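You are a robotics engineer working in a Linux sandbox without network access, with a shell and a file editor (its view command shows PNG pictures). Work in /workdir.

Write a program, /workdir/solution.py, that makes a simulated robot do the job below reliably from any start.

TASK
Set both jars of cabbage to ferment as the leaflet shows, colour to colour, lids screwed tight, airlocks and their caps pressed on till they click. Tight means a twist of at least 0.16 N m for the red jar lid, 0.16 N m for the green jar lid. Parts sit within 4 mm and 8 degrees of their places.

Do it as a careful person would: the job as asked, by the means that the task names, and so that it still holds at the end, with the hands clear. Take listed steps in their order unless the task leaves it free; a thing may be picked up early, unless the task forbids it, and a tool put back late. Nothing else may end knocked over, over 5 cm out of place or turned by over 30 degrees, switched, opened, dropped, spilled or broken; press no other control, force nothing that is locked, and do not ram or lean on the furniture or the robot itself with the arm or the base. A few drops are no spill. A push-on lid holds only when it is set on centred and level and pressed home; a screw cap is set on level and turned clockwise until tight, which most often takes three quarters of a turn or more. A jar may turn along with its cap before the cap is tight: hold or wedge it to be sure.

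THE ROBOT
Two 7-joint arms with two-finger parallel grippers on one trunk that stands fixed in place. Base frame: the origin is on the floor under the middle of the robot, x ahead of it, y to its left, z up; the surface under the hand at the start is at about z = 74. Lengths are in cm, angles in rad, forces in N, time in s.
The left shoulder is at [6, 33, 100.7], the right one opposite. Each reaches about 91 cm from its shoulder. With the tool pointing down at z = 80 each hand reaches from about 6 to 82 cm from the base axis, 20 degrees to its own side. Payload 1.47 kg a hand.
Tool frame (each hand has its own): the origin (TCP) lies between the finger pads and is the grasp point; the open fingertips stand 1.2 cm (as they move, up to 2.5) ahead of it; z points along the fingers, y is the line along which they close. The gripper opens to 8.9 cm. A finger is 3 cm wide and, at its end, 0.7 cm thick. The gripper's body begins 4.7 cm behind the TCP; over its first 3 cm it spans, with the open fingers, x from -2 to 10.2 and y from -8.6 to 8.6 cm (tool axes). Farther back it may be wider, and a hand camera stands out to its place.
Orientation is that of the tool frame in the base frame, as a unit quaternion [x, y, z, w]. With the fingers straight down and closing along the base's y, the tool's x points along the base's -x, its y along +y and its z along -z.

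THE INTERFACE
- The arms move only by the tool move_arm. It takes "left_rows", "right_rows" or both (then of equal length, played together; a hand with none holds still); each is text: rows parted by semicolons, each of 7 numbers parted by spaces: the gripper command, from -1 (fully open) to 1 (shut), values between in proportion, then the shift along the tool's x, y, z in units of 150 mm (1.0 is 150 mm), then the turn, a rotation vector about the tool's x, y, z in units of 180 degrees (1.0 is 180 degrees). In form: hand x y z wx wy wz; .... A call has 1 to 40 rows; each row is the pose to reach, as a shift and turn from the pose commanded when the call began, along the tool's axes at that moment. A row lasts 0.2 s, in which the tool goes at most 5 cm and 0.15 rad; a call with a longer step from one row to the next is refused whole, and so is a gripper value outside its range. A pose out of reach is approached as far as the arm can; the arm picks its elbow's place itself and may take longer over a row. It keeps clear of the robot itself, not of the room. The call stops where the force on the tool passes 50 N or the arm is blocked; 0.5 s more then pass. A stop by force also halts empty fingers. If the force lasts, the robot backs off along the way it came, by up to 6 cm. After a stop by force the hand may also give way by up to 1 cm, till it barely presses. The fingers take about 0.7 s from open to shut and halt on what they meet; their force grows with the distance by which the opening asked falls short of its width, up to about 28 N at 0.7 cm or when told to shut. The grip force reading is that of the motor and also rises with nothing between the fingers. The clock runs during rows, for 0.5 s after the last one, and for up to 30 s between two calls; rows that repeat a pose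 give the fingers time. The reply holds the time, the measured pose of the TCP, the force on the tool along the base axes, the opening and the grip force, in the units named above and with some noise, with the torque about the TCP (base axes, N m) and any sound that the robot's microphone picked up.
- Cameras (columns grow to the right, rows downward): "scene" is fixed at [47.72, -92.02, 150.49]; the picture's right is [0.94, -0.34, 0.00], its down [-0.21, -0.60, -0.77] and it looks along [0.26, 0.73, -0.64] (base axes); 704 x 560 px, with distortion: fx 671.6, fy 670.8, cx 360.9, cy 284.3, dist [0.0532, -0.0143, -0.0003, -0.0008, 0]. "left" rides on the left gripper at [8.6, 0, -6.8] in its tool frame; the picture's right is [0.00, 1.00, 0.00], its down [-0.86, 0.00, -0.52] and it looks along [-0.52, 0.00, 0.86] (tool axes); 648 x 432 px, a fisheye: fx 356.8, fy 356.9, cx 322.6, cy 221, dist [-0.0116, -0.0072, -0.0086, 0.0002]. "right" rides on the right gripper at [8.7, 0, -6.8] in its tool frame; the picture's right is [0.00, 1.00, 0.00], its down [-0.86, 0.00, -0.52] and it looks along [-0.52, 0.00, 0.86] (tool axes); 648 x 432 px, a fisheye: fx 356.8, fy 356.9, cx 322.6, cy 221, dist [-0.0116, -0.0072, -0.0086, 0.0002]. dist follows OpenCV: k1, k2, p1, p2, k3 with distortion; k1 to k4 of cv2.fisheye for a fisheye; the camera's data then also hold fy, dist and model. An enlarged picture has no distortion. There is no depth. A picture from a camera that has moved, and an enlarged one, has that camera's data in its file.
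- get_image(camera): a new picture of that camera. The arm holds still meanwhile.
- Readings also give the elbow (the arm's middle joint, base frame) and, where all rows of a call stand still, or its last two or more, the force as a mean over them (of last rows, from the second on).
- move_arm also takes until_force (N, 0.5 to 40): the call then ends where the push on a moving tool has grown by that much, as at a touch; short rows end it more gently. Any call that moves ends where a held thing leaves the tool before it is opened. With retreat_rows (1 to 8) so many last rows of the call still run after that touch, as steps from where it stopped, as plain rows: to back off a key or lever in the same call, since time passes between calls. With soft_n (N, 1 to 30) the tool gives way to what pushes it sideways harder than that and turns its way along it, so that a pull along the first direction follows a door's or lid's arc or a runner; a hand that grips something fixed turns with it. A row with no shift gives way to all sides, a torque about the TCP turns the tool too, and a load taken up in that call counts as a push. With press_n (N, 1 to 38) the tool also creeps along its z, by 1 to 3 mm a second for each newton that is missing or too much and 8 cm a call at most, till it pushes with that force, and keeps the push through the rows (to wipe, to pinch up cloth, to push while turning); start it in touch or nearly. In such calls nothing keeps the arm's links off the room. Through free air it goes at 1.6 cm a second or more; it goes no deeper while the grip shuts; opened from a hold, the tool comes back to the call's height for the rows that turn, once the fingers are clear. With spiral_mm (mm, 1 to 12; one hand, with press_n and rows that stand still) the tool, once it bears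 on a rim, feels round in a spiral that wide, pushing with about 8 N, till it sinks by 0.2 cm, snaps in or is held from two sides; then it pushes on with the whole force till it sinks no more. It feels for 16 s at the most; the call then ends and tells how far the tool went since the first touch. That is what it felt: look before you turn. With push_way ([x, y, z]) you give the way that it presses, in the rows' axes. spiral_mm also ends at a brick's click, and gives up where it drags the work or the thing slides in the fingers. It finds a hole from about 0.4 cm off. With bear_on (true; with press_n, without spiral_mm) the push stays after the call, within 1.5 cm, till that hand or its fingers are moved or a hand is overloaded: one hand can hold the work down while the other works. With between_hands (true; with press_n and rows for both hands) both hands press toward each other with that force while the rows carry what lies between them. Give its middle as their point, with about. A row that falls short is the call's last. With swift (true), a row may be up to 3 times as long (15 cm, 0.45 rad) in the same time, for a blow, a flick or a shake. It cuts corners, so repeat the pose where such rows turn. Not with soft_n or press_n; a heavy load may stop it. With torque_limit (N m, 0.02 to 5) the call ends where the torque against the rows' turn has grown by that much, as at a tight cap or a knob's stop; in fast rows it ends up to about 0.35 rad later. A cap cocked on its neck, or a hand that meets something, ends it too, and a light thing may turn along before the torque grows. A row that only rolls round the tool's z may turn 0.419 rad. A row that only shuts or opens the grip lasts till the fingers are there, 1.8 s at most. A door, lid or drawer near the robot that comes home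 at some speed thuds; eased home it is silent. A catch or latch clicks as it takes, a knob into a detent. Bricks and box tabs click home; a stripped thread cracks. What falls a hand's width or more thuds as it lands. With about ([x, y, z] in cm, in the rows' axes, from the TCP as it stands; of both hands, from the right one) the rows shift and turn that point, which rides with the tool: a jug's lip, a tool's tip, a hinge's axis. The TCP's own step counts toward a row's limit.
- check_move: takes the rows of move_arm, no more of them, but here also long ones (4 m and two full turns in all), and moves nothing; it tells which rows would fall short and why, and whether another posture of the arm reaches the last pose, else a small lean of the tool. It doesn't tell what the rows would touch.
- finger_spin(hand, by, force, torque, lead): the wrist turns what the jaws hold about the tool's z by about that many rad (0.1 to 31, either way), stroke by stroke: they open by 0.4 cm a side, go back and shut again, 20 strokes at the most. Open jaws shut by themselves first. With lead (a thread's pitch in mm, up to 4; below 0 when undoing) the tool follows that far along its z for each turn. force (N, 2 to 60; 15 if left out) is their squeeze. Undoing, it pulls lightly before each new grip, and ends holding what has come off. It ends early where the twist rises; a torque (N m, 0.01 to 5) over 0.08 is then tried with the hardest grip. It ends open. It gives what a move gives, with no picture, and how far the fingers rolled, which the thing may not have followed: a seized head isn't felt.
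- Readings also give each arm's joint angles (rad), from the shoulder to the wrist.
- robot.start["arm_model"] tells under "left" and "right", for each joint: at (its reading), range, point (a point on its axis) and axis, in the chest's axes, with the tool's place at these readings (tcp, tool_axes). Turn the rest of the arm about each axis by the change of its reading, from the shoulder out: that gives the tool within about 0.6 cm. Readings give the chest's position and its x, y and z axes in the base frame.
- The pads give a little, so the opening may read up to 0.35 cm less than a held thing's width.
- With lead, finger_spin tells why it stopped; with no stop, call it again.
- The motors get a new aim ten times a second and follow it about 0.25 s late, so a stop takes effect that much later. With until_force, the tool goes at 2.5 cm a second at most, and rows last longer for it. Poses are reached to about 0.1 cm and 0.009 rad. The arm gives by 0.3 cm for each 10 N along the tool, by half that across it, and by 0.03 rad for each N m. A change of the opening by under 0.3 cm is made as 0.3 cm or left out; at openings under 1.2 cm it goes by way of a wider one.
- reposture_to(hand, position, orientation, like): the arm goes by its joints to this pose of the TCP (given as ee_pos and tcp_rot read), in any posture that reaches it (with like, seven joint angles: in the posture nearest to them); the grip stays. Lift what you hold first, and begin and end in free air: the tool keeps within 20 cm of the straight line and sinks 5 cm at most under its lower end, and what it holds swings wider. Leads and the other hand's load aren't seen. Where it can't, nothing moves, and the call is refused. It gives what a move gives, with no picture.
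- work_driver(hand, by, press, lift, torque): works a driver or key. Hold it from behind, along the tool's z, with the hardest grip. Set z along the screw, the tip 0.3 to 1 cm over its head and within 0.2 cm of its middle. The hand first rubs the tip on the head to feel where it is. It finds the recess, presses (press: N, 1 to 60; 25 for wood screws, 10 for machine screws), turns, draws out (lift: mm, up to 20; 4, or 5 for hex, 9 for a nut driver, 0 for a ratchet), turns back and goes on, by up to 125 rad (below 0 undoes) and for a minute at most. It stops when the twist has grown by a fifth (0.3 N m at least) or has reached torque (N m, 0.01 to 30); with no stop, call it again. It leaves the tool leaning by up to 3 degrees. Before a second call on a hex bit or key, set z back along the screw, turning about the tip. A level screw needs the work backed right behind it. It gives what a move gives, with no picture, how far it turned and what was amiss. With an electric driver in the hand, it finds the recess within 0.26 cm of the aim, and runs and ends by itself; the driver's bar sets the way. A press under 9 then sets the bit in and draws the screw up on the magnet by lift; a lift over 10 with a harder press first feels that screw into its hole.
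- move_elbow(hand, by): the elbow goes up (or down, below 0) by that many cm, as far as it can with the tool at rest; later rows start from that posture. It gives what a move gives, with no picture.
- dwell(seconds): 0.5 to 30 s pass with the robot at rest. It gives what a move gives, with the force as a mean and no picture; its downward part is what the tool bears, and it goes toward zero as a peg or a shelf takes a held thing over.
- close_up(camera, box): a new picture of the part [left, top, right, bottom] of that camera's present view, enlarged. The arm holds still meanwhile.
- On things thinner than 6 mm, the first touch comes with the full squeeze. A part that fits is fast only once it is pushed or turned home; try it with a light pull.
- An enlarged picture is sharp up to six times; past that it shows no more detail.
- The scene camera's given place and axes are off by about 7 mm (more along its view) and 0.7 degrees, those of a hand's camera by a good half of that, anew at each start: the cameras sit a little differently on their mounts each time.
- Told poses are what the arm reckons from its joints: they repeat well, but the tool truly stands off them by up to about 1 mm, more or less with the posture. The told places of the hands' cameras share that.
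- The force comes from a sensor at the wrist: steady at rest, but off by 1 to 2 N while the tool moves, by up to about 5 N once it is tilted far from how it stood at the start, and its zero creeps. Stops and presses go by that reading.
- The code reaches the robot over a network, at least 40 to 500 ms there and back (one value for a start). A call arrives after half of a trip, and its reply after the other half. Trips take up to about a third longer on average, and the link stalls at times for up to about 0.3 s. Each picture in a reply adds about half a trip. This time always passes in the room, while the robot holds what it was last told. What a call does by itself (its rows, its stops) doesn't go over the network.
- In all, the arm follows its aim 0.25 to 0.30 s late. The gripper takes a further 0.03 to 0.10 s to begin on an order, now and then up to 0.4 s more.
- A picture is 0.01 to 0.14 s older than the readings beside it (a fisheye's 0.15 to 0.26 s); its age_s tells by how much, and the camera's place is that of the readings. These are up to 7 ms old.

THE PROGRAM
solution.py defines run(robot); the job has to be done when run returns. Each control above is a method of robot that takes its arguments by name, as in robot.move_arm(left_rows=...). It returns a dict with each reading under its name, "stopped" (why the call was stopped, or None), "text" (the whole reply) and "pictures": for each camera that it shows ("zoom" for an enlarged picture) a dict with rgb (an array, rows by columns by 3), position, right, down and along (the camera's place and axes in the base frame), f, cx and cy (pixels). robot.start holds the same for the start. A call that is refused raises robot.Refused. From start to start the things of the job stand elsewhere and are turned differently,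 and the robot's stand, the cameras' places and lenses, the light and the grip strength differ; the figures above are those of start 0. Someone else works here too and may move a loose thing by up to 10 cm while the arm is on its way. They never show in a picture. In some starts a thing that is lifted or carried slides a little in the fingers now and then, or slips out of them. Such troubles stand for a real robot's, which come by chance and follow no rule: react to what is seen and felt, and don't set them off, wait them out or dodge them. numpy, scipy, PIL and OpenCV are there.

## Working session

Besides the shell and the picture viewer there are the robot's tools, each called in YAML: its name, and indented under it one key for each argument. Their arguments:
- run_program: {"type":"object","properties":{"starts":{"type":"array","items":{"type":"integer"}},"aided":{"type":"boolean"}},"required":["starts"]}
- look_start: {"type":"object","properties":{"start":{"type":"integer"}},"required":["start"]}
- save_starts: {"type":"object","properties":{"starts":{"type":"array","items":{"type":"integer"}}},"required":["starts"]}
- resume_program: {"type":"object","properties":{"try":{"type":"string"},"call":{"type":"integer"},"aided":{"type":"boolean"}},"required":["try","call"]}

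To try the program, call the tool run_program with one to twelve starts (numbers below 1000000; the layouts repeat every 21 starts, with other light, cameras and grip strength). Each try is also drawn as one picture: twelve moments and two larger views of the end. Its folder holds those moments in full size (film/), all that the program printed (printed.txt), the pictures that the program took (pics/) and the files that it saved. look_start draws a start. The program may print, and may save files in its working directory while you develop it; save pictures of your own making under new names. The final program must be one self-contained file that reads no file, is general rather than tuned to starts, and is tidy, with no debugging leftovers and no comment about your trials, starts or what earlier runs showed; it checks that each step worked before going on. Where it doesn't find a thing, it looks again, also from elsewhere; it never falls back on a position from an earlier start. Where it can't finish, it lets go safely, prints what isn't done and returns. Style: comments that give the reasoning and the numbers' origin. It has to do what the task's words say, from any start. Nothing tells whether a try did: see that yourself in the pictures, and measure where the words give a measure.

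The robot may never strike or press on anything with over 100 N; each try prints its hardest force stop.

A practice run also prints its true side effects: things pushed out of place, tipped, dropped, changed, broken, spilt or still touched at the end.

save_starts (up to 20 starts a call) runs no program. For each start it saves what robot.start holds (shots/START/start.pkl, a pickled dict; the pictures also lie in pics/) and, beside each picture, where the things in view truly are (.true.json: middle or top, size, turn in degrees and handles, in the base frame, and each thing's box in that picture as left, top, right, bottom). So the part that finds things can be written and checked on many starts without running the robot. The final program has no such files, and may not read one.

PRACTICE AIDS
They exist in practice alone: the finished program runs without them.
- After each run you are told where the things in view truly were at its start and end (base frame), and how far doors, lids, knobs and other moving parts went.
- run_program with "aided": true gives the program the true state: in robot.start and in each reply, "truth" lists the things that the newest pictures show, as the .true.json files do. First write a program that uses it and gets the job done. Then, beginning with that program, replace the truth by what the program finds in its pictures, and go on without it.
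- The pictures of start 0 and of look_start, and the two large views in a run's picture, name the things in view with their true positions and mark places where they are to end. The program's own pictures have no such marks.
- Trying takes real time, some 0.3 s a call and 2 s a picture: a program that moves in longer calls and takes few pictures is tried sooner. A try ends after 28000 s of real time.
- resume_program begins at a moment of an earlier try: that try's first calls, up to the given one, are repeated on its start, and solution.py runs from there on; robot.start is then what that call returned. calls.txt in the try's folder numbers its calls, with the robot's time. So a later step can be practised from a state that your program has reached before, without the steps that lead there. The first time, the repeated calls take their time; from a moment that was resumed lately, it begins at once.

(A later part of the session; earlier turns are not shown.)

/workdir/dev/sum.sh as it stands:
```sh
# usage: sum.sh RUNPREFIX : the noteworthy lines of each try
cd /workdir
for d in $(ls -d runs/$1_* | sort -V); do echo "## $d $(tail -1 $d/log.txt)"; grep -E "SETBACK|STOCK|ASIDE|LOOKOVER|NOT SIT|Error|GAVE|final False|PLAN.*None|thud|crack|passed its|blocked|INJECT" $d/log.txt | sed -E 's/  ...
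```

```bash
cd /workdir; cat src/j_job.py; cat dev/probe.py
```

```text
# ----------------------------------------------------------------- the job

TIGHT = 0.25   # N m: the 0.16 asked for, and twice the noise of the wrist's sensor on top
IN_GRIP = {"airlock": 22, "cap": 14}   # N with which these can be pressed before the pads slide
STEPS = list(product(ORDER, CABBAGE))


class Job:
    def __init__(self, robot):
        self.world = World()
        scene = Camera(robot, "scene")
        self.hands = [Hand(robot, name, self.world, scene) for name in SIDE]
        self.lookout = Lookout(self.world, self.hands, scene)
        self.stand = Thing("stand")
        # Large things come first, so that a small one is not taken for a piece of them.
        self.world.things = [self.stand, Thing("board"), Thing("board"), Thing("leaflet")] + [
            Thing(kind, None if kind in ("weight", "float") else colour) for kind, colour in STEPS]
        self.fitted = {}   # for each step that is done, its part
        self.doubted = set()   # the colours of the jars that have to be looked over

    def loose(self):
        return [thing for thing in self.world.things
                if thing.kind in ORDER and thing not in self.fitted.values()]

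    def base(self, kind, colour):
        return self.stand if kind == "jar" else self.fitted.get((SEATS[kind].base, colour))

    def seat(self, kind, colour, height=None):
        """The pose of a part at a height over its base, by default where it ends up."""
        base, seat = self.base(kind, colour), SEATS[kind]
        side = {"red": -POCKET, "green": POCKET}[colour] if kind == "jar" else 0
        below = base.T if base else self.seat(seat.base, colour)
        return below @ pose(at=(side, 0, seat.home if height is None else height))

    # ---- taking and leaving

    def plan(self, thing, goals, base=None, without=()):
        for skew in (0, 0.3, 0.6):
            move = Planner(self.world, self.hands, thing, skew, without).first_move(goals, base)
            if move:
                return move
        return None

    def put_down(self, hand, ends=np.zeros((0, 4, 4))):
        """Leaves the held part at one of these poses, or failing that anywhere on a board."""
        planner = Planner(self.world, self.hands, hand.load)

        def best_end():
            as_held = list(np.array(headings(12, 2 * np.pi)) @ pose(hand.load.T[:3, :3]))
            for poses in (ends, *(planner.rests(hand.T[:3, 3], 4, ways)
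                                  for ways in (steady_ways(hand.load.kind), None, as_held))):
                end = planner.end_of(hand, poses)
                if end is not None:
                    return end
            raise Setback(f"there is no place for the {hand.load}")

        for _ in range(2):
            end = best_end()
            hand.travel(shifted(end, UP * 3) @ inverse(hand.hold))
            if hand.measure_hold():
                break
        tool = end @ inverse(hand.hold)
        if not hand.glide(shifted(tool, UP * 0.6), until_force=4):
            hand.glide(shifted(tool, UP * -2.2), 0.6, until_force=3)
        hand.let_go()

    def set_aside(self, thing, away_from=()):
        """Moves a part to a free spot on a board, clear of the jars to come and of other things."""
        self.lookout.locate(thing)
        with self.world.imagining(self.finished_jars()):
            spots = Planner(self.world, self.hands, thing).rests(thing.centre, 3, steady_ways(thing.kind))
        for other in (thing, *away_from):
            spots = spots[other.distance(spots[:, :3, 3]) > 5]
        move = self.plan(thing, spots) if len(spots) else None
        if not move:
            raise Setback(f"there is no way to move the {thing} aside")
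        self.lookout.only(move.hand)
        move.hand.grasp(thing, move)
        move.hand.lift()
        self.put_down(move.hand, move.ends)

    def finished_jars(self):
        return [Thing(kind, colour, self.seat(kind, colour))
                for kind, colour in product(("jar", "lid", "airlock"), CABBAGE)]

    def hemmed_in(self):
        """The parts that will be much harder to take once the jars stand in their pockets."""
        def cost(thing):
            return Planner(self.world, self.hands, thing).takes()[0].min()

        now = {thing: cost(thing) for thing in self.loose() if thing.kind != "jar" and thing.T is not None}
        with self.world.imagining(self.finished_jars()):
            return [thing for thing in now if cost(thing) > now[thing] + REGRASP]

    # ---- fitting

    def sight_base(self, hand, tool, base):
        """Measures the base with the tool turned as it will be for fitting.

        The held part is then seen by the same camera in the same attitude, so that what is left
        of the camera's and the arm's errors drops out of the step from one to the other.
        """
        steps = np.arange(-12, 13, 2.0)
        shifts = np.array(list(product(steps, steps, (0, 2, 5, 9))))
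        q, cost = hand.arm.solve(shifted(tool, shifts))
        shifts, q, cost = (a[np.isfinite(cost)] for a in (shifts, q, cost))
        top = max(piece.high for piece, _ in base.marks)
        points = np.vstack([piece.points for piece, _ in base.marks])
        points = apply(base.T, points[points[:, 2] > top - 1.5])
        view = hand.camera.preview()
        seen = apply(hand.T @ inverse(shifted(tool, shifts)), points[::3])
        cost = (0.3 * cost + 0.06 * np.linalg.norm(shifts, axis=1)
                - 3 * in_sight(view, view.project(seen)).mean(1)
                + 9 * np.maximum(1.2 - hand.room(q), 0))
        ways = (tool @ hand.camera.mount)[:3, 3] + shifts - points.mean(0)
        views = []
        for _ in range(2):
            k = np.argmin(cost)
            hand.travel(q[k])
            views.append(hand.camera.picture(None if base is self.stand else points))
            cost = cost + 4 * np.maximum(0.5 - angle_between(ways, ways[k]), 0)
        return fit(base, base.T, views, (0.8, 0.5, 0.3, 0.2, 0.12), (1, 1, 0.1, 1e-4, 1e-4, 0.2))

    def line_up(self, hand, colour):
        """Brings the held part over its seat, and gives the pose in which it is to be set."""
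        thing, seat, base = hand.load, SEATS[hand.load.kind], self.base(hand.load.kind, colour)
        over = UP * (seat.rim - seat.set + 0.8)
        for _ in range(2):   # a part that has slid may call for another attitude of the tool
            end = Planner(self.world, self.hands, thing).end_of(hand, self.goals(thing.kind, colour), base)
            if end is None:
                break
            T, agreed = self.sight_base(hand, shifted(end, over) @ inverse(hand.hold), base)
            if agreed.mean() < 0.5 * SURE[base.kind]:
                self.doubted.add(colour)
                raise Setback(f"the {base} is not where it was")
            end, base.T = T @ inverse(base.T) @ end, T
            if hand.measure_hold():
                hand.travel(shifted(end, over) @ inverse(hand.hold))
                return end
        raise Setback(f"the {thing} has slid too far in the fingers")

    def insert(self, hand, colour):
        """Lowers the held part onto its seat; where it meets the rim, tries a little to each side."""
        thing, seat = hand.load, SEATS[hand.load.kind]
        hand.clicked = False
        for reach in (0, 0.2, 0.4):   # the seats have about 0.2 cm of play
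            end = self.line_up(hand, colour)
            clear = end[2, 3] + seat.rim - seat.set + 0.4
            around = [reach * R[:3, 0] for R in headings(int(reach * 12) + 4, 2 * np.pi)]
            for aside in [np.zeros(3)] + around * (reach > 0):
                tried = shifted(end, aside)
                hand.aim(shifted(tried, UP * (clear - end[2, 3])))
                # The fingers do not fit in the airlock, so the float is let fall from half way in.
                deep = shifted(tried, UP * (0 if thing.kind == "float" else -0.5))
                hand.glide(deep @ inverse(hand.hold), 0.5, until_force=7 if thing.kind == "jar" else 3)
                if thing.T[2, 3] - end[2, 3] < (seat.rim - seat.set) / 2:
                    return
                hand.glide(shifted(hand.T, UP * (clear - thing.T[2, 3])), 4)
        if thing.kind in ("float", "cap"):   # one that has fallen looks much the same upside down
            hand.hold = hand.hold @ thing.pivot @ OVER @ inverse(thing.pivot)
        self.doubted.add(colour)
        raise Setback(f"the {thing} does not go onto its seat")

    def screw(self, hand, lid):
        """Grips the lid afresh on its axis and turns it till the twist is there."""
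        hand.load = None
        hand.grip(hand.move.opening)
        hand.glide(frame(-UP, hand.T[:3, 0], lid.T[:3, 3] + UP * (0.3 + tip_ahead(hand.move.width))), 3)
        for _ in range(2):
            hand.call("finger_spin", hand=hand.name, by=10, force=30, torque=TIGHT, lead=4)
            if "torque" in hand.stopped:
                break
        tight, hand.asked = "torque" in hand.stopped, hand.width
        hand.let_go()
        if not tight:
            raise Setback(f"the {lid} does not get tight")

    def press(self, hand, thing):
        """Presses an airlock or a cap till it clicks: first in the grip, then with the fingertips."""
        hand.load = None
        if not hand.clicked:
            hand.push(IN_GRIP[thing.kind])
        hand.let_go()
        opening = 2.4   # so that the two tips bridge the airlock's mouth
        tips = apply(pose(hand.T[:3, :3]), [(x, 0, tip_ahead(opening)) for x in (-1.5, 1.5)])
        lowest = tips[tips[:, 2] < tips[:, 2].min() + 0.1].mean(0)
        over = pose(hand.T[:3, :3], thing.T[:3, 3] + UP * (thing.points[:, 2].max() + 0.7) - lowest)
        for force in (28, 39):   # push fits take up to 35 N, and the arm stops at 50
            if not hand.clicked:
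                hand.grip(opening)
                hand.travel(over)
                hand.push(force)
                if hand.glide(over, 4):   # it stops once when the part leaves the tips
                    hand.glide(over, 4)
        if not hand.clicked:
            raise Setback(f"the {thing} did not click")
        if hand.asked == opening:
            hand.let_go()

    def sits(self, thing, colour, hand=None):
        """Whether the part is seen on its seat: from where the hand is, or else from two sides."""
        home = frame(UP, thing.T[:3, 0], self.seat(thing.kind, colour)[:3, 3])
        shown = Thing("dome" if thing.kind == "float" else thing.kind, thing.colour, home)
        for quick in (True, False)[hand is None:]:
            views = ([hand.camera.picture(apply(home, shown.points))] if quick
                     else self.lookout.two_views(shown, thing))
            T, agreed = fit(shown, home, views, (0.6, 0.4, 0.2, 0.12), (0.3, 0.3, 0.3, 0.04, 0.04, 1))
            away = ((T - home) @ shown.pivot)[:3, 3]
            if (agreed.mean() > 0.8 * SURE[thing.kind] and T[2, 2] > np.cos(0.1)
                    and np.all(np.abs(away) < (0.7, 0.7, 0.35))):
                thing.T = frame(UP, T[:3, 0], home[:3, 3] + away * (1 - UP))
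                return True
        return False

    def goals(self, kind, colour):
        """The poses in which a part may be set; a weight's handle may point any way."""
        return self.seat(kind, colour, SEATS[kind].set) @ headings(12 if kind == "weight" else 1)

    def attempt(self, kind, colour):
        """One go at a step of the leaflet, from whatever state the last one has left."""
        if self.stand.T is None:
            self.lookout.locate(self.stand)
        base, goals = self.base(kind, colour), self.goals(kind, colour)

        def away(thing, point=goals[0, :3, 3]):
            return np.inf if thing.T is None else np.linalg.norm((thing.centre - point)[:2])

        thing = min((t for t in self.loose() if t.kind == kind and t.colour in (None, colour)), key=away)
        on_seat = away(thing) < 3 and self.sits(thing, colour)
        if not on_seat:
            self.lookout.locate(thing)
        if not on_seat or kind in ("lid", *IN_GRIP):
            move = self.plan(thing, goals, base)
            if not move:
                for other in sorted(self.loose(), key=lambda t: away(t, thing.centre))[1:4]:
                    if away(other, thing.centre) < 16 and self.plan(thing, goals, base, [other]):
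                        return self.set_aside(other, [thing])
                raise Setback(f"there is no way to take the {thing}")
            hand = move.hand
            self.lookout.only(hand)
            hand.grasp(thing, move)
            # On a jar, a pull of less than the jar's weight tells whether the part is fast.
            fast = (kind in ("lid", *IN_GRIP) and away(thing) < 1.5
                    and hand.glide(shifted(hand.T, UP * 0.8), 0.3, until_force=3))
            if not fast:
                hand.lift()
                if not move.final:
                    return self.put_down(hand, move.ends)
                self.insert(hand, colour)
            if kind == "lid":
                self.screw(hand, thing)
            elif kind in IN_GRIP and not fast:
                self.press(hand, thing)
            else:
                hand.let_go()
            if not self.sits(thing, colour, hand):
                raise Setback(f"the {thing} does not sit right")
        self.fitted[kind, colour] = thing

    # ---- setbacks

    def look_over(self, colour):
        """Finds the stand again, and reopens the steps whose parts are no longer on it."""
        self.doubted.discard(colour)
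        before = self.stand.T
        try:
            self.lookout.locate(self.stand)
        except Setback:
            self.stand.T = before   # its dots may just be hidden; the parts on it will tell
        for thing in self.fitted.values():
            thing.T = self.stand.T @ inverse(before) @ thing.T
        for kind in reversed(ORDER):
            if (kind, colour) in self.fitted:
                if self.sits(self.fitted[kind, colour], colour):
                    return
                del self.fitted[kind, colour]

    def free_hands(self):
        """Puts down what is carried, and opens fingers that are shut on anything else."""
        for hand in self.hands:
            for _ in range(3):
                try:
                    if hand.load:
                        hand.glide(shifted(hand.T, UP * 2), until_force=8)
                        self.put_down(hand)
                except Setback as setback:
                    print(f"Setback: {setback}.")
            if hand.load:   # as a last resort it goes on whatever is below
                thing, hand.load = hand.load, None
                hand.glide(shifted(hand.T, UP * (TABLE - hand.T[2, 3])), until_force=4)
                thing.T = hand.T @ hand.hold
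            if hand.asked == 0:
                hand.let_go()

    def carefully(self, action, *arguments):
        try:
            action(*arguments)
        except Setback as setback:
            print(f"Setback: {setback}.")
            self.free_hands()

    def run(self):
        self.lookout.take_stock()
        for thing in self.hemmed_in() if self.stand.T is not None else ():
            self.carefully(self.set_aside, thing)
        goes = Counter()
        while True:
            for colour in sorted(self.doubted):
                self.carefully(self.look_over, colour)
            # Each jar keeps to the leaflet's order; one that is stuck does not hold up the other.
            to_do = [step for step in STEPS if step not in self.fitted]
            due = [step for k, step in enumerate(to_do)
                   if goes[step] < 9 and all(colour != step[1] for _, colour in to_do[:k])]
            if not due:
                break
            goes[due[0]] += 1
            self.carefully(self.attempt, *due[0])
        self.carefully(self.lookout.only, None)
        print("Not done: " + ", ".join(f"the {colour} {kind}" for kind, colour in to_do) + "." if to_do
              else "Both jars are set up.")


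def run(robot):
    Job(robot).run()


# ---------------- development probe (not part of the final program)
import pickle,traceback,os,sys
_L=open('log.txt','w');_S=dict(clock=0,n=0,truth={},ims=[],job=None)
def _g(v,n=2): return ' '.join(f'{x:.{n}f}' for x in np.ravel(v))
def _log(*a): print(f"{_S['clock']:.0f} c{_S['n']}",*a,file=_L,flush=True)
_NAMES={'jar stand':('stand',None),'red cabbage jar':('jar','red'),'white cabbage jar':('jar','green'),'glass weight':('weight',None),'airlock float':('float',None),'red jar lid':('lid','red'),'green jar lid':('lid','green'),'red airlock':('airlock','red'),'green airlock':('airlock','green'),'red airlock cap':('cap','red'),'green airlock cap':('cap','green')}
def _err(th,T=None):
    T=th.T if T is None else T
    if T is None: return 'none'
    c=apply(T,[th.middle])[0];ts=[t for t in _S['truth'] if _NAMES.get(t['name'])==(th.kind,th.colour)];tilt=np.degrees(angle_between(T[:3,2],UP))
    if not ts: return f'at {_g(c,1)} t{tilt:.0f}'
    t=min(ts,key=lambda t:np.linalg.norm(c-t['centre']));return f"at {_g(c,1)} t{tilt:.0f} err {_g(c-t['centre'])} t{t['tilt']}"
class _Robot:
    def __init__(s,r): s.r=r;s.start=r.start;s.Refused=r.Refused
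    def __getstate__(s): return {}
    def __getattr__(s,k):
        if k.startswith('__') or k=='r': raise AttributeError(k)
        def f(**kw):
            try: r=getattr(s.r,k)(**kw);_S['n']+=1
            except s.Refused as e: _log('REFUSED',k,{a:_g(b) for a,b in kw.items() if a in('like','position')});raise
            if r.get('truth'): _S['truth']=r['truth']
            if 'clock' in r:
                _S['clock']=r['clock'];h=kw.get('hand') or ('left' if 'left_rows' in kw else 'right')
                ex={a[:2]:b for a,b in kw.items() if a in('until_force','torque_limit','press_n','by')}
                ex.update({a[:30]:(str(b).split(':',1)[-1][:48].replace(' the force on the tool changed by as much as was','FORCE') if a=='stopped' else b) for a,b in r.items() if b is not None and not a.startswith(('left_','right_','chest','stopped in','stopped (')) and 'joints allow' not in a and a not in('pictures','truth','text','clock')})
                if k=='reposture_to' and np.abs(np.subtract(kw['like'],r[h+'_joint angles'])).max()>.15: ex['dq']=_g(np.subtract(kw['like'],r[h+'_joint angles']))
                _log('  .',h[0],k[:4],_g(r[h+'_ee_pos']),'F',_g(r[h+'_contact_force'],1),'M',_g(r[h+'_wrist_torque']),'w',r[h+'_width'],*[f'{a}={b}' for a,b in ex.items()])
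            return r
        return f
def _draw(v,th,T,text,size=240):
    c=apply(T,[th.middle])[0];u=v.project(c);r=min((th.radius*1.2+.5)*v.f[0]/np.linalg.norm(c-v.T[:3,3]),v.size.max()*.6);k=size/2/r
    if r>v.size.max()*.5: u=v.size/2
    im=cv2.warpAffine(np.uint8(v.rgb*(1-.35*v.hidden[...,None])),np.array([[k,0,size/2-k*u[0]],[0,k,size/2-k*u[1]]]),(size,size));f=lambda p:(v.project(p)-u)*k+size/2
    p,n,g,cl=find_edges(th,T,v,.2)
    for a,w,d in zip(f(p),cl,g): cv2.circle(im,tuple(np.int32(a*8)),8,(0,255,255) if w>.4 and abs(d)<.1 else (0,0,255),-1,cv2.LINE_AA,3)
    cv2.putText(im,f"{_S['clock']:.0f} {text}",(2,12),0,.42,(255,255,255),1,cv2.LINE_AA)
    cv2.imwrite(f"o{len(_S['ims']):03d}_{text.split()[0]}_{th.kind}.jpg",im[...,::-1]);_S['ims'].append(0)
_fit,_settle=fit,settle
_D=open('fits.pkl','wb')
def _dump(who,th,T,views,args):
    if not _S['truth']: return
    vs=[dict(v.__dict__,rgb=cv2.imencode('.jpg',v.rgb,[1,96,cv2.IMWRITE_JPEG_SAMPLING_FACTOR,cv2.IMWRITE_JPEG_SAMPLING_FACTOR_444])[1],hidden=cv2.imencode('.png',v.hidden)[1]) for v in views]
    pickle.dump(dict(who=who,kind=th.kind,colour=th.colour,T=T,views=vs,args=args,n=_S['n'],truth=[t for t in _S['truth'] if t['name'] in _NAMES]),_D);_D.flush()
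def fit(th,T,views,*a,**k):
    r=_fit(th,T,views,*a,**k);f=sys._getframe(1)
    while f.f_code.co_name.startswith('<'): f=f.f_back
    who=f.f_code.co_name
    if who not in('settle','search'):
        if who=='measure_hold':
            if len(views)==2:
                if a[0][0]==.3: _S['mh']=(T,views);_dump(who,th,T,views,a)
                return r
            r=(T,r[1]);T,views=_S['mh']
        _log(who,th,f'{r[1].mean():.2f} n{len(r[1])} d',_g(r[0][:3,3]-T[:3,3]),f'r{np.degrees(np.linalg.norm(offset(T,r[0])[3:])):.1f}',_err(th,r[0]))
        for v in views: _draw(v,th,r[0],f'{who} {r[1].mean():.2f}')
        if who not in('grasp','measure_hold'): _dump(who,th,T,views,a)
    return r
def settle(th,T,views):
    r=_settle(th,T,views);who=sys._getframe(1).f_code.co_name
    if who not in('search','<listcomp>','<genexpr>'):
        _log(who,th,f'{r[1]:.2f} d',_g(apply(r[0],[th.middle])-apply(T,[th.middle]),1),_err(th,r[0]))
        for v in views: _draw(v,th,r[0],f'{who} {r[1]:.2f}')
        _dump(who,th,T,views,())
    return r
def _wrap(cls,name,after=None,before=None):
    f=getattr(cls,name)
    def g(*a,**k):
        if before: before(*a,**k)
        r=f(*a,**k)
        if after: after(r,*a,**k)
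        return r
    setattr(cls,name,g)
_wrap(Job,'plan',lambda m,j,th,*a,**k:_log('PLAN',th,m and f"{m.hand.name} tilt {np.degrees(np.arccos(-m.grasp[2,2]*.99999)):.0f} hold {np.degrees(np.arccos(-m.hold[2,2]))*(-1 if m.hold[2,0]<-.01 else 1):.0f} w{m.width} open {m.opening:.1f} final {m.final} cost {m.cost:.1f}"))
def _checkpoint(j,kind,colour):
    _log('==== STEP',kind,colour);pickle.dump(j,open(f"state_{_S['n']}.pkl",'wb')) if 0 else None
    st=dict(T=[t.T for t in j.world.things],clutter=None if j.world.clutter is None else np.float16(j.world.clutter),fitted={k:j.world.things.index(v) for k,v in j.fitted.items()},cams={c.name:(c.error,c.gain) for c in(j.lookout.scene,*(h.camera for h in j.hands))},asked=[h.asked for h in j.hands])
    _S.setdefault('states',{'start':_S['start']})[_S['n']]=st;pickle.dump(_S['states'],open('states.pkl','wb'))
_install=Job.attempt
def _inst(j,kind,colour):
    if STOP and (kind,colour)==STOP: raise SystemExit
    _checkpoint(j,kind,colour);return _install(j,kind,colour)
Job.attempt=_inst
_wrap(Job,'set_aside',before=lambda j,th,*a:_log('==== ASIDE',th))
_wrap(Job,'look_over',before=lambda j,c:_log('==== LOOKOVER',c))
_wrap(Job,'sits',lambda r,j,th,*a:r or _log('NOT SITTING',th))
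def _stock(r,lo):
    for t in lo.world.things:
        e=_err(t)
        if e=='none' or 'err' in e and (np.abs([float(x) for x in e.split('err')[1].split()[:3]]).max()>.45 or abs(float(e.split()[4][1:])-float(e.split()[-1][1:]))>12): _log('STOCK',t,e)
_wrap(Lookout,'take_stock',_stock)
def _sb(s,*a):
    _log('SETBACK',*a);_S['sb']=_S.get('sb',0)+1+2*('nowhere' in a[0])
    if _S['sb']>MAXSET: _log('GAVE UP');raise SystemExit
_wrap(Setback,'__init__',before=_sb)
_run=run
def run(robot):
    R=_Robot(robot);t0=time.process_time()
    if 'pictures' not in robot.start or not robot.start['pictures'] or robot.start.get('clock',1)>0:
        sts=pickle.load(open(RESUME[0],'rb'));st=sts[RESUME[1]];R.start=sts['start'];_S['n']=RESUME[1]
        def stock(lo):
            j=_S['job'];r=R.dwell(seconds=.5);lo.calibrated=True
            for t,T in zip(j.world.things,st['T']): t.T=T
            j.world.clutter=None if st['clutter'] is None else np.float64(st['clutter']);j.fitted.update({k:j.world.things[i] for k,i in st['fitted'].items()})
            for c in(lo.scene,*(h.camera for h in j.hands)): c.error,c.gain=st['cams'][c.name]
            for h,a in zip(j.hands,st['asked']): h.read(r);h.asked=a
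        Lookout.take_stock=stock;Job.hemmed_in=lambda j:[]
    _S['start']={k:v for k,v in R.start.items()}
    _wrap(Job,'__init__',lambda r,j,*a:_S.update(job=j))
    try: _run(R)
    except SystemExit: pass
    except Exception: _log(traceback.format_exc());print(traceback.format_exc()[-600:])
    _log('END cpu',round(time.process_time()-t0))
```

```bash
cd /workdir; ls -d runs/017*; bash dev/sum.sh 017; ls runs/017_start29 | head -50
```

```text
runs/017_start25
runs/017_start27
runs/017_start29
runs/017_start30
runs/017_start31
runs/017_start34
runs/017_start35
runs/017_start36
runs/017_start37
runs/017_start38
runs/017_start39
runs/017_start40
## runs/017_start25 778 c407 END cpu 69
143 c60 PLAN green jar right tilt 30 hold 120 w6.0 open 7.6 final False cost 11.4
303 c153 PLAN red lid right tilt 5 hold -30 w5.95 open 7.6 final False cost 4.4
## runs/017_start27 875 c363 END cpu 65
167 c55 SETBACK the red jar has slid too far in the fingers
450 c177 PLAN red lid right tilt 15 hold 15 w5.95 open 7.6 final False cost 4.2
622 c248 NOT SITTING red lid
622 c248 SETBACK the red lid does not sit right
628 c252 NOT SITTING red lid
674 c271 NOT SITTING red lid
674 c271 SETBACK the red lid does not sit right
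679 c275 NOT SITTING red lid
724 c294 NOT SITTING red lid
724 c294 SETBACK the red lid does not sit right
730 c298 NOT SITTING red lid
774 c317 NOT SITTING red lid
774 c317 SETBACK the red lid does not sit right
780 c321 NOT SITTING red lid
825 c340 NOT SITTING red lid
825 c340 SETBACK the red lid does not sit right
830 c344 NOT SITTING red lid
875 c363 NOT SITTING red lid
875 c363 SETBACK the red lid does not sit right
875 c363 GAVE UP
lid red:7 probes; 
## runs/017_start29 544 c267 END cpu 93
150 c61 NOT SITTING red jar
150 c61 SETBACK the red jar does not sit right
155 c66 NOT SITTING red jar
325 c159 SETBACK the red jar is nowhere to be seen
544 c267 SETBACK the red jar is nowhere to be seen
544 c267 GAVE UP
## runs/017_start30 842 c431 END cpu 71
224 c100 PLAN weight right tilt 13 hold 45 w0.8 open 1.6 final False cost 3.7
303 c145 PLAN weight left tilt 36 hold 7 w0.8 open 1.6 final False cost 4.3
521 c240 PLAN red airlock left tilt 8 hold 90 w7.1 open 8.7 final False cost 6.4
jar red:2 probes; cap red:2 probes; 
## runs/017_start31 814 c412 END cpu 68
106 c35 PLAN red jar left tilt 0 hold 90 w6.0 open 7.6 final False cost 4.9
501 c223 PLAN red airlock left tilt 30 hold -120 w3.2 open 4.8 final False cost 6.2
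lid green:2 probes; 
## runs/017_start34 147 c52 END cpu 50
110 c37   . l repo 60.08 43.78 86.99 w 7.6 stopped= the arm was blocked (forearm on something outsi the left forearm lea
110 c37 SETBACK stopped (left hand): the arm was blocked (forearm on something outside); the commanded pose is now the m
112 c38   . l repo 59.96 43.16 86.89 w 7.6 stopped= the arm was blocked (forearm on something outsi the left forearm lea
112 c38 SETBACK stopped (left hand): the arm was blocked (forearm on something outside); the commanded pose is now the m
114 c39   . l repo 59.14 44.33 87.32 w 7.6 stopped= the arm was blocked (forearm on something outsi the left forearm lea
114 c39 SETBACK stopped (left hand): the arm was blocked (forearm on something outside); the commanded pose is now the m
116 c40   . l repo 58.56 45.08 87.47 w 7.6 stopped= the arm was blocked (forearm on something outsi the left forearm lea
116 c40 SETBACK stopped (left hand): the arm was blocked (forearm on something outside); the commanded pose is now the m
120 c41   . l move 57.35 45.99 87.59 w 7.6 stopped= the arm was blocked (forearm on something outsi the left forearm lea
120 c41 SETBACK stopped in row 13 (left hand): the arm was blocked (forearm on something outside); the commanded pose is
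126 c42   . l move 56.37 47.03 87.98 w 7.6 stopped= the arm was blocked (forearm on something outsi the left forearm lea
126 c42 SETBACK stopped in row 21 (left hand): the arm was blocked (forearm on something outside); the commanded pose is
147 c52 SETBACK the fingers did not get hold of the red jar
147 c52 GAVE UP
## runs/017_start35 987 c447 END cpu 69
208 c75 PLAN green jar right tilt 30 hold 120 w6.0 open 7.6 final False cost 11.0
358 c145 SETBACK the weight has moved
870 c387 SETBACK out of reach
jar red:2 probes; lid green:2 probes; cap red:2 probes; 
## runs/017_start36 1007 c480 END cpu 76
173 c63 PLAN green jar right tilt 15 hold 105 w6.0 open 7.6 final False cost 5.7
446 c193 PLAN green lid left tilt 15 hold -15 w5.95 open 7.6 final False cost 4.5
556 c239 PLAN red airlock left tilt 30 hold 120 w3.2 open 4.8 final False cost 6.9
662 c287 SETBACK the red airlock did not click
735 c325 PLAN green airlock right tilt 38 hold 90 w7.1 open 8.7 final False cost 7.3
airlock red:2 probes; 
## runs/017_start37 527 c265 END cpu 97
136 c60 NOT SITTING red jar
136 c60 SETBACK the red jar does not sit right
142 c65 NOT SITTING red jar
313 c158 SETBACK the red jar is nowhere to be seen
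527 c265 SETBACK the red jar is nowhere to be seen
527 c265 GAVE UP
## runs/017_start38 841 c439 END cpu 69
71 c31 ==== ASIDE green airlock
107 c35 PLAN green airlock right tilt 45 hold -45 w3.2 open 4.8 final False cost 0.8
235 c104 PLAN weight left tilt 15 hold -30 w0.8 open 3.4 final False cost 3.8
344 c169 PLAN red lid right tilt 6 hold -30 w5.95 open 7.6 final False cost 4.3
520 c243 PLAN red airlock right tilt 8 hold 90 w7.1 open 8.7 final False cost 7.3
712 c353 SETBACK the float has moved
## runs/017_start39 906 c419 END cpu 71
162 c60 PLAN green jar right tilt 30 hold 120 w7.0 open 8.6 final False cost 10.6
347 c152 PLAN red lid right tilt 15 hold 15 w5.95 open 7.6 final False cost 4.9
608 c256 PLAN green airlock right tilt 8 hold 90 w7.1 open 8.7 final False cost 6.3
700 c303 SETBACK the float has moved
## runs/017_start40 1011 c452 END cpu 74
80 c31 ==== ASIDE green airlock
115 c35 PLAN green airlock left tilt 30 hold -60 w3.2 open 4.8 final False cost 0.9
371 c150 PLAN weight right tilt 44 hold -45 w0.8 open 1.6 final False cost 4.6
452 c193 PLAN red lid right tilt 15 hold 15 w5.95 open 7.6 final False cost 4.5
jar red:4 probes; 
calls.txt
film
film.png
fits.pkl
log.txt
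o000_locate_jar.jpg
o001_locate_jar.jpg
o002_grasp_jar.jpg
o003_sight_base_stand.jpg
o004_sight_base_stand.jpg
o005_measure_hold_jar.jpg
o006_measure_hold_jar.jpg
o007_sits_jar.jpg
o008_sits_jar.jpg
o009_sits_jar.jpg
o010_sits_jar.jpg
o011_sits_jar.jpg
o012_locate_jar.jpg
o013_locate_jar.jpg
o014_locate_jar.jpg
o015_locate_jar.jpg
o016_locate_jar.jpg
o017_locate_jar.jpg
o018_locate_jar.jpg
o019_locate_jar.jpg
o020_locate_jar.jpg
o021_locate_jar.jpg
o022_locate_jar.jpg
o023_locate_jar.jpg
o024_locate_jar.jpg
o025_locate_jar.jpg
o026_locate_jar.jpg
o027_locate_jar.jpg
o028_locate_jar.jpg
o029_locate_jar.jpg
o030_locate_jar.jpg
o031_locate_jar.jpg
o032_locate_jar.jpg
o033_locate_jar.jpg
pics
printed.txt
solution.py
states.pkl
```

```bash
cd /workdir; grep -v '  \. ' runs/017_start29/log.txt | head -30; grep -v '  \. ' runs/017_start37/log.txt | head -20; cat dev/lib.py dev/ed.py dev/mont.py dev/stats.py
```

```text
68 c31 ==== STEP jar red
104 c36 locate red jar 0.58 d -0.1 -0.0 0.0 at 68.4 41.7 82.5 t0 err -0.05 0.04 0.05 t0
104 c36 PLAN red jar left tilt 0 hold 0 w6.0 open 7.6 final True cost 0.0
107 c39 grasp red jar 0.51 n88 d -0.05 0.02 -0.08 r0.2 at 68.3 41.8 82.4 t0 err -0.10 0.05 -0.03 t0
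129 c47 sight_base stand 0.95 n168 d -0.01 -0.04 -0.02 r0.0 at 65.5 -2.0 75.6 t0 err -0.07 0.07 -0.02 t0
129 c49 measure_hold red jar 0.30 n60 d 0.04 0.09 0.18 r0.7 at 68.1 0.1 87.0 t1 err -0.02 0.15 0.04 t0
144 c55 sits red jar 0.46 n87 d -0.10 0.95 -0.10 r6.1 at 66.0 4.4 81.9 t6 err 0.01 0.38 -0.10 t0
150 c61 sits red jar 0.21 n191 d -0.11 -0.16 -0.06 r4.6 at 66.0 4.0 82.0 t1 err -0.04 0.04 -0.03 t0
150 c61 NOT SITTING red jar
150 c61 SETBACK the red jar does not sit right
150 c61 ==== STEP jar red
155 c66 sits red jar 0.21 n191 d -0.28 -0.24 -0.00 r3.2 at 65.9 4.1 82.0 t2 err -0.05 0.10 0.02 t0
155 c66 NOT SITTING red jar
160 c71 locate red jar 0.25 d -0.2 -0.0 -0.9 at 65.9 4.1 82.0 t4 err -0.09 0.08 -0.01 t0
166 c75 locate red jar 0.48 d 0.4 0.4 3.1 at 65.9 4.1 82.1 t6 err -0.09 0.08 0.07 t0
219 c103 locate red jar 0.33 d -0.5 -2.3 -2.7 at 65.3 3.4 78.8 t173 err -0.67 -0.60 -3.16 t0
225 c107 locate red jar 0.22 d 0.5 0.9 0.5 at 64.8 2.2 80.9 t70 err -1.15 -1.83 -1.08 t0
276 c133 locate red jar 0.21 d 0.9 2.9 0.8 at 66.8 10.6 79.7 t109 err 0.76 6.63 -2.25 t0
284 c137 locate red jar 0.16 d -0.5 0.4 -0.3 at 68.5 6.6 79.8 t98 err 2.47 2.60 -2.17 t0
325 c159 SETBACK the red jar is nowhere to be seen
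325 c159 ==== STEP jar red
380 c184 locate red jar 0.43 d -0.2 -0.2 -0.5 at 66.0 3.9 82.0 t5 err -0.02 -0.08 -0.04 t0
434 c210 locate red jar 0.16 d -0.2 0.2 0.9 at 67.5 4.3 79.8 t121 err 1.47 0.34 -2.25 t0
443 c215 locate red jar 0.06 d 0.4 -0.4 -1.5 at 64.8 -2.2 76.7 t101 err -1.23 -6.23 -5.30 t0
493 c241 locate red jar 0.17 d 0.6 0.4 0.8 at 65.8 2.6 81.0 t76 err -0.19 -1.42 -1.01 t0
500 c245 locate red jar 0.39 d 1.7 0.5 4.2 at 65.2 4.0 81.9 t18 err -0.83 -0.02 -0.13 t0
544 c267 SETBACK the red jar is nowhere to be seen
544 c267 GAVE UP
544 c267 END cpu 93
65 c31 ==== STEP jar red
99 c35 locate red jar 0.46 d -0.1 -0.1 0.0 at 50.0 42.5 82.5 t0 err -0.09 -0.16 0.05 t0
99 c35 PLAN red jar left tilt 0 hold 0 w6.0 open 7.6 final True cost 0.0
102 c38 grasp red jar 0.49 n87 d -0.03 0.04 -0.14 r0.2 at 50.0 42.6 82.3 t0 err -0.15 -0.11 -0.09 t0
117 c46 sight_base stand 0.97 n190 d 0.05 -0.07 0.00 r0.0 at 65.5 -0.7 75.6 t0 err -0.02 -0.17 0.00 t0
117 c48 measure_hold red jar 0.59 n121 d 0.26 -0.11 0.08 r0.7 at 63.8 -0.4 87.0 t0 err -0.01 -0.14 0.05 t0
130 c54 sits red jar 0.52 n87 d -0.56 0.38 -0.38 r2.7 at 65.4 5.7 81.7 t3 err -0.34 0.02 -0.34 t0
136 c60 sits red jar 0.24 n191 d -0.28 -0.23 -0.10 r3.9 at 65.5 5.4 82.0 t1 err -0.17 -0.30 -0.04 t0
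136 c60 NOT SITTING red jar
136 c60 SETBACK the red jar does not sit right
136 c60 ==== STEP jar red
142 c65 sits red jar 0.23 n190 d -0.30 -0.26 -0.11 r3.3 at 65.5 5.4 81.9 t2 err -0.16 -0.25 -0.06 t0
142 c65 NOT SITTING red jar
146 c70 locate red jar 0.26 d -0.7 -0.7 -3.4 at 65.0 4.8 78.8 t173 err -0.70 -0.87 -3.23 t0
152 c74 locate red jar 0.46 d 0.7 0.6 3.1 at 65.6 5.6 82.1 t4 err -0.05 -0.09 0.10 t0
204 c101 locate red jar 0.12 d 0.3 0.0 0.8 at 67.1 5.8 79.2 t97 err 1.41 0.10 -2.75 t0
212 c106 locate red jar 0.23 d -0.1 -0.6 1.2 at 66.8 7.1 81.2 t164 err 1.12 1.36 -0.76 t0
260 c132 locate red jar 0.19 d -0.1 0.5 -0.8 at 64.5 3.9 78.2 t103 err -1.16 -1.78 -3.75 t0
271 c136 locate red jar 0.05 d 2.6 -0.0 -0.0 at 67.5 17.0 73.6 t99 err 1.76 11.30 -8.44 t0
313 c158 SETBACK the red jar is nowhere to be seen
import glob,pickle,sys,os
os.chdir('/workdir');sys.path.insert(0,'dev')
for _f in sorted(glob.glob('src/*.py')): exec(compile(open(_f).read(),_f,'exec'))
from mont import mont
np.set_printoptions(precision=3,suppress=True,linewidth=170)
def load(s,cal=True):
    d=pickle.load(open(f'data/{s}.pkl','rb'));V=[]
    for w in d['views']:
        v=View(w['pic'],w['cam'],w['tool']);v.tag=w['tag'];v.thing=w.get('thing');V.append(v)
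    if cal:
        f=f'data/{s}.cal'
        if not os.path.exists(f): pickle.dump(calibrate([v for v in V if not v.thing]),open(f,'wb'))
        E=pickle.load(open(f,'rb'))
        for v in V:
            v.correct(E[v.camera])
            if v.camera!='scene': cover(v,[apply(v.carrier,b) for b in finger_blocks(8.88)])
        for c in E:
            g=white_balance([v for v in V if v.camera==c and not v.thing])
            for v in V:
                if v.camera==c: v.gain=g
    return V,d['truth']
def rectify(v,T,xr,yr,res=.02,grid=1.):
    X=np.stack(np.meshgrid(np.arange(*xr,res),np.arange(*yr,res)[::-1]),-1)
    P=np.concatenate([X,np.zeros(X.shape[:2]+(1,))],-1);u=np.float32(v.project(apply(T,P.reshape(-1,3))).reshape(X.shape))
    m=cv2.remap(v.rgb,u[...,0],u[...,1],cv2.INTER_CUBIC)
    for x in np.arange(np.ceil(xr[0]),xr[1],grid):
        for y in np.arange(np.ceil(yr[0]),yr[1],grid):
            cv2.drawMarker(m,(int(round((x-xr[0])/res)),int(round(m.shape[0]-1-(y-yr[0])/res))),(0,0,255) if x or y else (0,255,255),cv2.MARKER_CROSS,5)
    return m

NAMES={'jar stand':('stand',None),'red cabbage jar':('jar','red'),'white cabbage jar':('jar','green'),'glass weight':('weight',None),'airlock float':('float',None),'red jar lid':('lid','red'),'green jar lid':('lid','green'),'red airlock':('airlock','red'),'green airlock':('airlock','green'),'red airlock cap':('cap','red'),'green airlock cap':('cap','green'),'fermenting set right board':('board',None),'fermenting set left board':('board',None),'fermenting set leaflet':('leaflet',None)}
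def true_thing(t):
    th=Thing(*NAMES[t['name']]);th.T=pose(at=t['centre'])@turn(2,np.radians(t['yaw']))@turn(0,np.pi/2 if t['tilt']>60 else 0)@pose(at=-th.middle);return th
def draw(v,things,size=300,T=None,edges=False,rad=None):
    things=things if isinstance(things,list) else [things];th=things[0];T0=th.T if T is None else T
    if size:
        c=apply(T0,[th.middle])[0];u=v.project(c);r=(rad or th.radius*1.15)*v.f[0]/np.linalg.norm(c-v.T[:3,3]);k=size/2/r
        im=cv2.warpAffine(v.rgb,np.array([[k,0,size/2-k*u[0]],[0,k,size/2-k*u[1]]]),(size,size));f=lambda p:(v.project(p)-u)*k+size/2
    else: im=v.rgb.copy();f=v.project
    for th in things:
        p,n,g,cl=find_edges(th,th.T if T is None else T,v,.3)
        for a in f(p): cv2.circle(im,tuple(np.int32(a*8)),8,(0,0,255),-1,cv2.LINE_AA,3)
        if edges:
            for a,w in zip(f(p+n*g[:,None]),cl): cv2.circle(im,tuple(np.int32(a*8)),8,(0,255,255) if w>.5 else (0,0,0),-1,cv2.LINE_AA,3)
    return im
def label(im,t): cv2.putText(im,t,(2,12),0,.42,(255,255,255),1,cv2.LINE_AA);return im
def fits(pattern,who=None,kind=None):
    for f in sorted(glob.glob(f'runs/{pattern}/fits.pkl')):
        h=open(f,'rb')
        while True:
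            try: d=pickle.load(h)
            except Exception: break
            if who and d['who']!=who or kind and d['kind']!=kind: continue
            V=[]
            for w in d['views']:
                v=View.__new__(View);v.__dict__=dict(w,rgb=cv2.imdecode(w['rgb'],1),hidden=cv2.imdecode(w['hidden'],0));V.append(v)
            d['views']=V;d['run']=f.split('/')[1];th=d['thing']=Thing(d['kind'],d['colour'],d['T'])
            ts=[t for t in d['truth'] if NAMES[t['name']]==(th.kind,th.colour)];d['true']=min(ts,key=lambda t:np.linalg.norm(th.centre-t['centre'])) if ts else None
            yield d
def survey_of(run):
    import json
    sts=pickle.load(open(f'runs/{run}/states.pkl','rb'));st=sts['start'];cams=[v for k,v in sts.items() if k!='start'][0]['cams'];V=[]
    for f in [f for f in sorted(glob.glob(f'runs/{run}/pics/*.json'),key=lambda f:int(f.split('/')[-1].split('_')[0])) if '/000_' not in f][:13]:
        j=json.load(open(f));c=f.split('_')[-1][:-5];j['rgb']=cv2.imread(f[:-4]+'png')[...,::-1].copy();car=None
        if c!='scene':
            T0=pose(Rotation.from_quat(st[c+'_tcp_rot']).as_matrix(),st[c+'_ee_pos']);car=View(j,c).T@inverse(View(st['pictures'][c],c,T0).mount)
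        v=View(j,c,car).correct(cams[c][0]);v.gain=cams[c][1];V.append(v)
        if c!='scene': cover(v,[apply(v.carrier,b) for b in finger_blocks(8.88)])
    return V,st.get('truth')
def sub(p,*pairs):
    import glob
    p=glob.glob('/workdir/src/'+p+'_*.py')[0] if len(p)==1 else p
    s=open(p).read()
    for a,b in zip(pairs[::2],pairs[1::2]):
        assert s.count(a)==1,(p,a,s.count(a));s=s.replace(a,b)
    open(p,'w').write(s)
def between(p,a,b,new):
    import glob
    p=glob.glob('/workdir/src/'+p+'_*.py')[0] if len(p)==1 else p
    s=open(p).read();i=s.index(a);j=s.index(b,i) if b else len(s)
    open(p,'w').write(s[:i]+new+s[j:])
import sys,glob
from PIL import Image,ImageDraw
def mont(files,out,cols=3,w=648):
    ims=[Image.open(f).convert('RGB') if isinstance(f,str) else Image.fromarray(f) for f in files]
    ims=[m.resize((w,int(m.height*w/m.width)),Image.LANCZOS) if m.width!=w else m for m in ims]
    h=max(m.height for m in ims);o=Image.new('RGB',(cols*w,h*((len(ims)+cols-1)//cols)))
    for i,m in enumerate(ims):
        if isinstance(files[i],str): ImageDraw.Draw(m).text((3,3),'/'.join(files[i].split('/')[-3:])[-45:],fill=(255,255,0))
        o.paste(m,((i%cols)*w,(i//cols)*h))
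    o.save(out)
if __name__=='__main__':
    mont(sys.argv[3:],'/tmp/a.png',int(sys.argv[1]),int(sys.argv[2]))
import sys,glob,re,collections,numpy as np
S=collections.defaultdict(list);R=collections.defaultdict(list);P=collections.defaultdict(list)
for f in sorted(sum([glob.glob(f'/workdir/runs/{p}_*/log.txt') for p in sys.argv[1:]],[])):
    L=open(f).read().split('\n');base=None;mh=[]
    for l in L:
        m=re.match(r'\d+ c\d+ (locate|grasp|sight_base|measure_hold|sits) (?:red |green )?(\w+) ([\d.]+)',l)
        if '==== STEP' in l: step=l.split()[4]
        if 'heard=snap' in l: P[step].append((re.search(r'un=(\d+)',l) or [0,'?'])[1])
        if 'fingers rolled' in l: P['spin'].append(re.search(r'rolled=([\d.]{3})',l)[1]+('' if 'torque' in l else '!'))
        if not m: continue
        e=np.array(l.split('err')[1].split()[:3],float) if 'err' in l else None
        if m[1]=='measure_hold':
            S[m[1],m[2]].append(float(m[3]))
            if base is not None and e is not None: R[m[2]].append(np.hypot(*(e-base)[:2]))
            base=None;continue
        S[m[1],m[2]].append(float(m[3]));base=e if m[1]=='sight_base' else None
for k in sorted(S): v=np.sort(S[k]);print(*k,len(v),'low',*(v[:5]*100).round().astype(int),'med',int(np.median(v)*100))
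for k in R: v=np.sort(R[k]);print('relative error',k,'med %.2f'%np.median(v),'worst',v[-5:].round(2))
for k in P: print(k,*P[k])
```

```bash
cd /workdir; python3 dev/mont.py 6 240 runs/017_start29/o00[5-9]* runs/017_start29/o01[0-6]* runs/017_start37/o00[5-9]* runs/017_start37/o01[0-6]*
```

```text
(no output)
```

View /tmp/a.png

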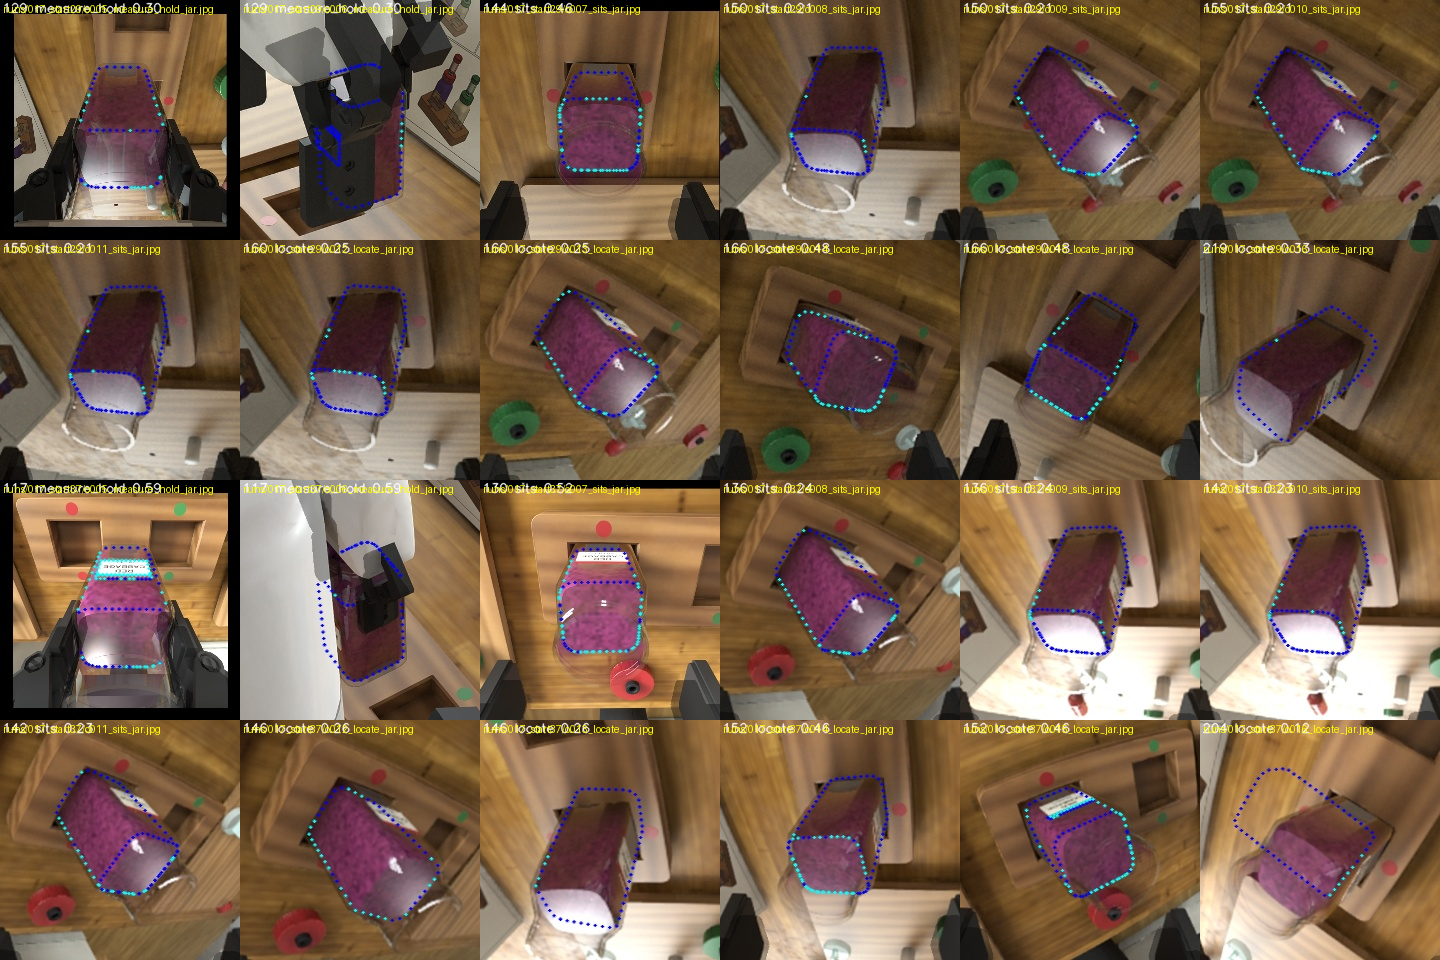

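```bash
cd /workdir; sed -n '28,45p' runs/017_start34/log.txt | cut -c1-260; sed -n '34,39p' runs/017_start34/calls.txt | cut -c1-400; ls runs/017_start34/film
```

```text
112 c38   . l repo 59.96 43.16 86.89 F -0.4 0.7 0.0 M -0.06 -0.05 0.04 w 7.6 stopped= the arm was blocked (forearm on something outsi the left forearm leant on some= hardest press of base, trunk o=33 N stops so far=2 dq=-0.28 -0.16 0.09 0.28 0.27 -0.10 -0.03
112 c38 SETBACK stopped (left hand): the arm was blocked (forearm on something outside); the commanded pose is now the measured one
112 c38 ==== STEP jar red
114 c39   . l repo 59.14 44.33 87.32 F 0.0 0.4 0.1 M -0.03 0.01 -0.01 w 7.6 stopped= the arm was blocked (forearm on something outsi the left forearm leant on some= hardest press of base, trunk o=33 N stops so far=3 dq=-0.31 -0.13 0.18 0.22 0.16 -0.10 -0.00
114 c39 SETBACK stopped (left hand): the arm was blocked (forearm on something outside); the commanded pose is now the measured one
114 c39 ==== STEP jar red
116 c40   . l repo 58.56 45.08 87.47 F -0.4 0.6 -0.1 M -0.05 -0.03 0.03 w 7.6 stopped= the arm was blocked (forearm on something outsi the left forearm leant on some= hardest press of base, trunk o=33 N stops so far=4 dq=-0.34 -0.11 0.26 0.18 0.08 -0.11 0.02
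116 c40 SETBACK stopped (left hand): the arm was blocked (forearm on something outside); the commanded pose is now the measured one
116 c40 ==== STEP jar red
120 c41   . l move 57.35 45.99 87.59 F 0.1 0.5 -0.2 M -0.06 0.01 -0.03 w 7.6 stopped= the arm was blocked (forearm on something outsi the left forearm leant on some= hardest press of base, trunk o=56 N stops so far=5
120 c41 SETBACK stopped in row 13 (left hand): the arm was blocked (forearm on something outside); the commanded pose is now the measured one
120 c41 ==== STEP jar red
126 c42   . l move 56.37 47.03 87.98 F -0.2 0.4 0.2 M -0.03 -0.01 0.01 w 7.6 stopped= the arm was blocked (forearm on something outsi the left forearm leant on some= hardest press of base, trunk o=56 N stops so far=6
126 c42 SETBACK stopped in row 21 (left hand): the arm was blocked (forearm on something outside); the commanded pose is now the measured one
126 c42 ==== STEP jar red
132 c43   . l move 59.82 47.56 90.30 F -0.3 0.1 -0.3 M -0.04 -0.03 0.03 w 7.6 hardest press of base, trunk o=56 N stops so far=6
134 c45   . l repo 65.35 38.25 92.68 F 0.0 0.2 0.1 M -0.03 -0.01 0.01 w 7.6 hardest press of base, trunk o=56 N stops so far=6
134 c46 locate red jar 0.57 d -0.2 -0.0 0.2 at 60.5 38.1 77.2 t85 err -0.24 0.12 0.22 t90
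34 105.3 s reposture_to
35 105.8 s get_image
36 107.2 s move_arm
37 109.9 s reposture_to
38 111.8 s reposture_to
39 113.9 s reposture_to
00_0s.png
01_8s.png
02_19s.png
03_29s.png
04_37s.png
05_52s.png
06_60s.png
07_103s.png
08_110s.png
09_126s.png
10_134s.png
11_147s.png
```

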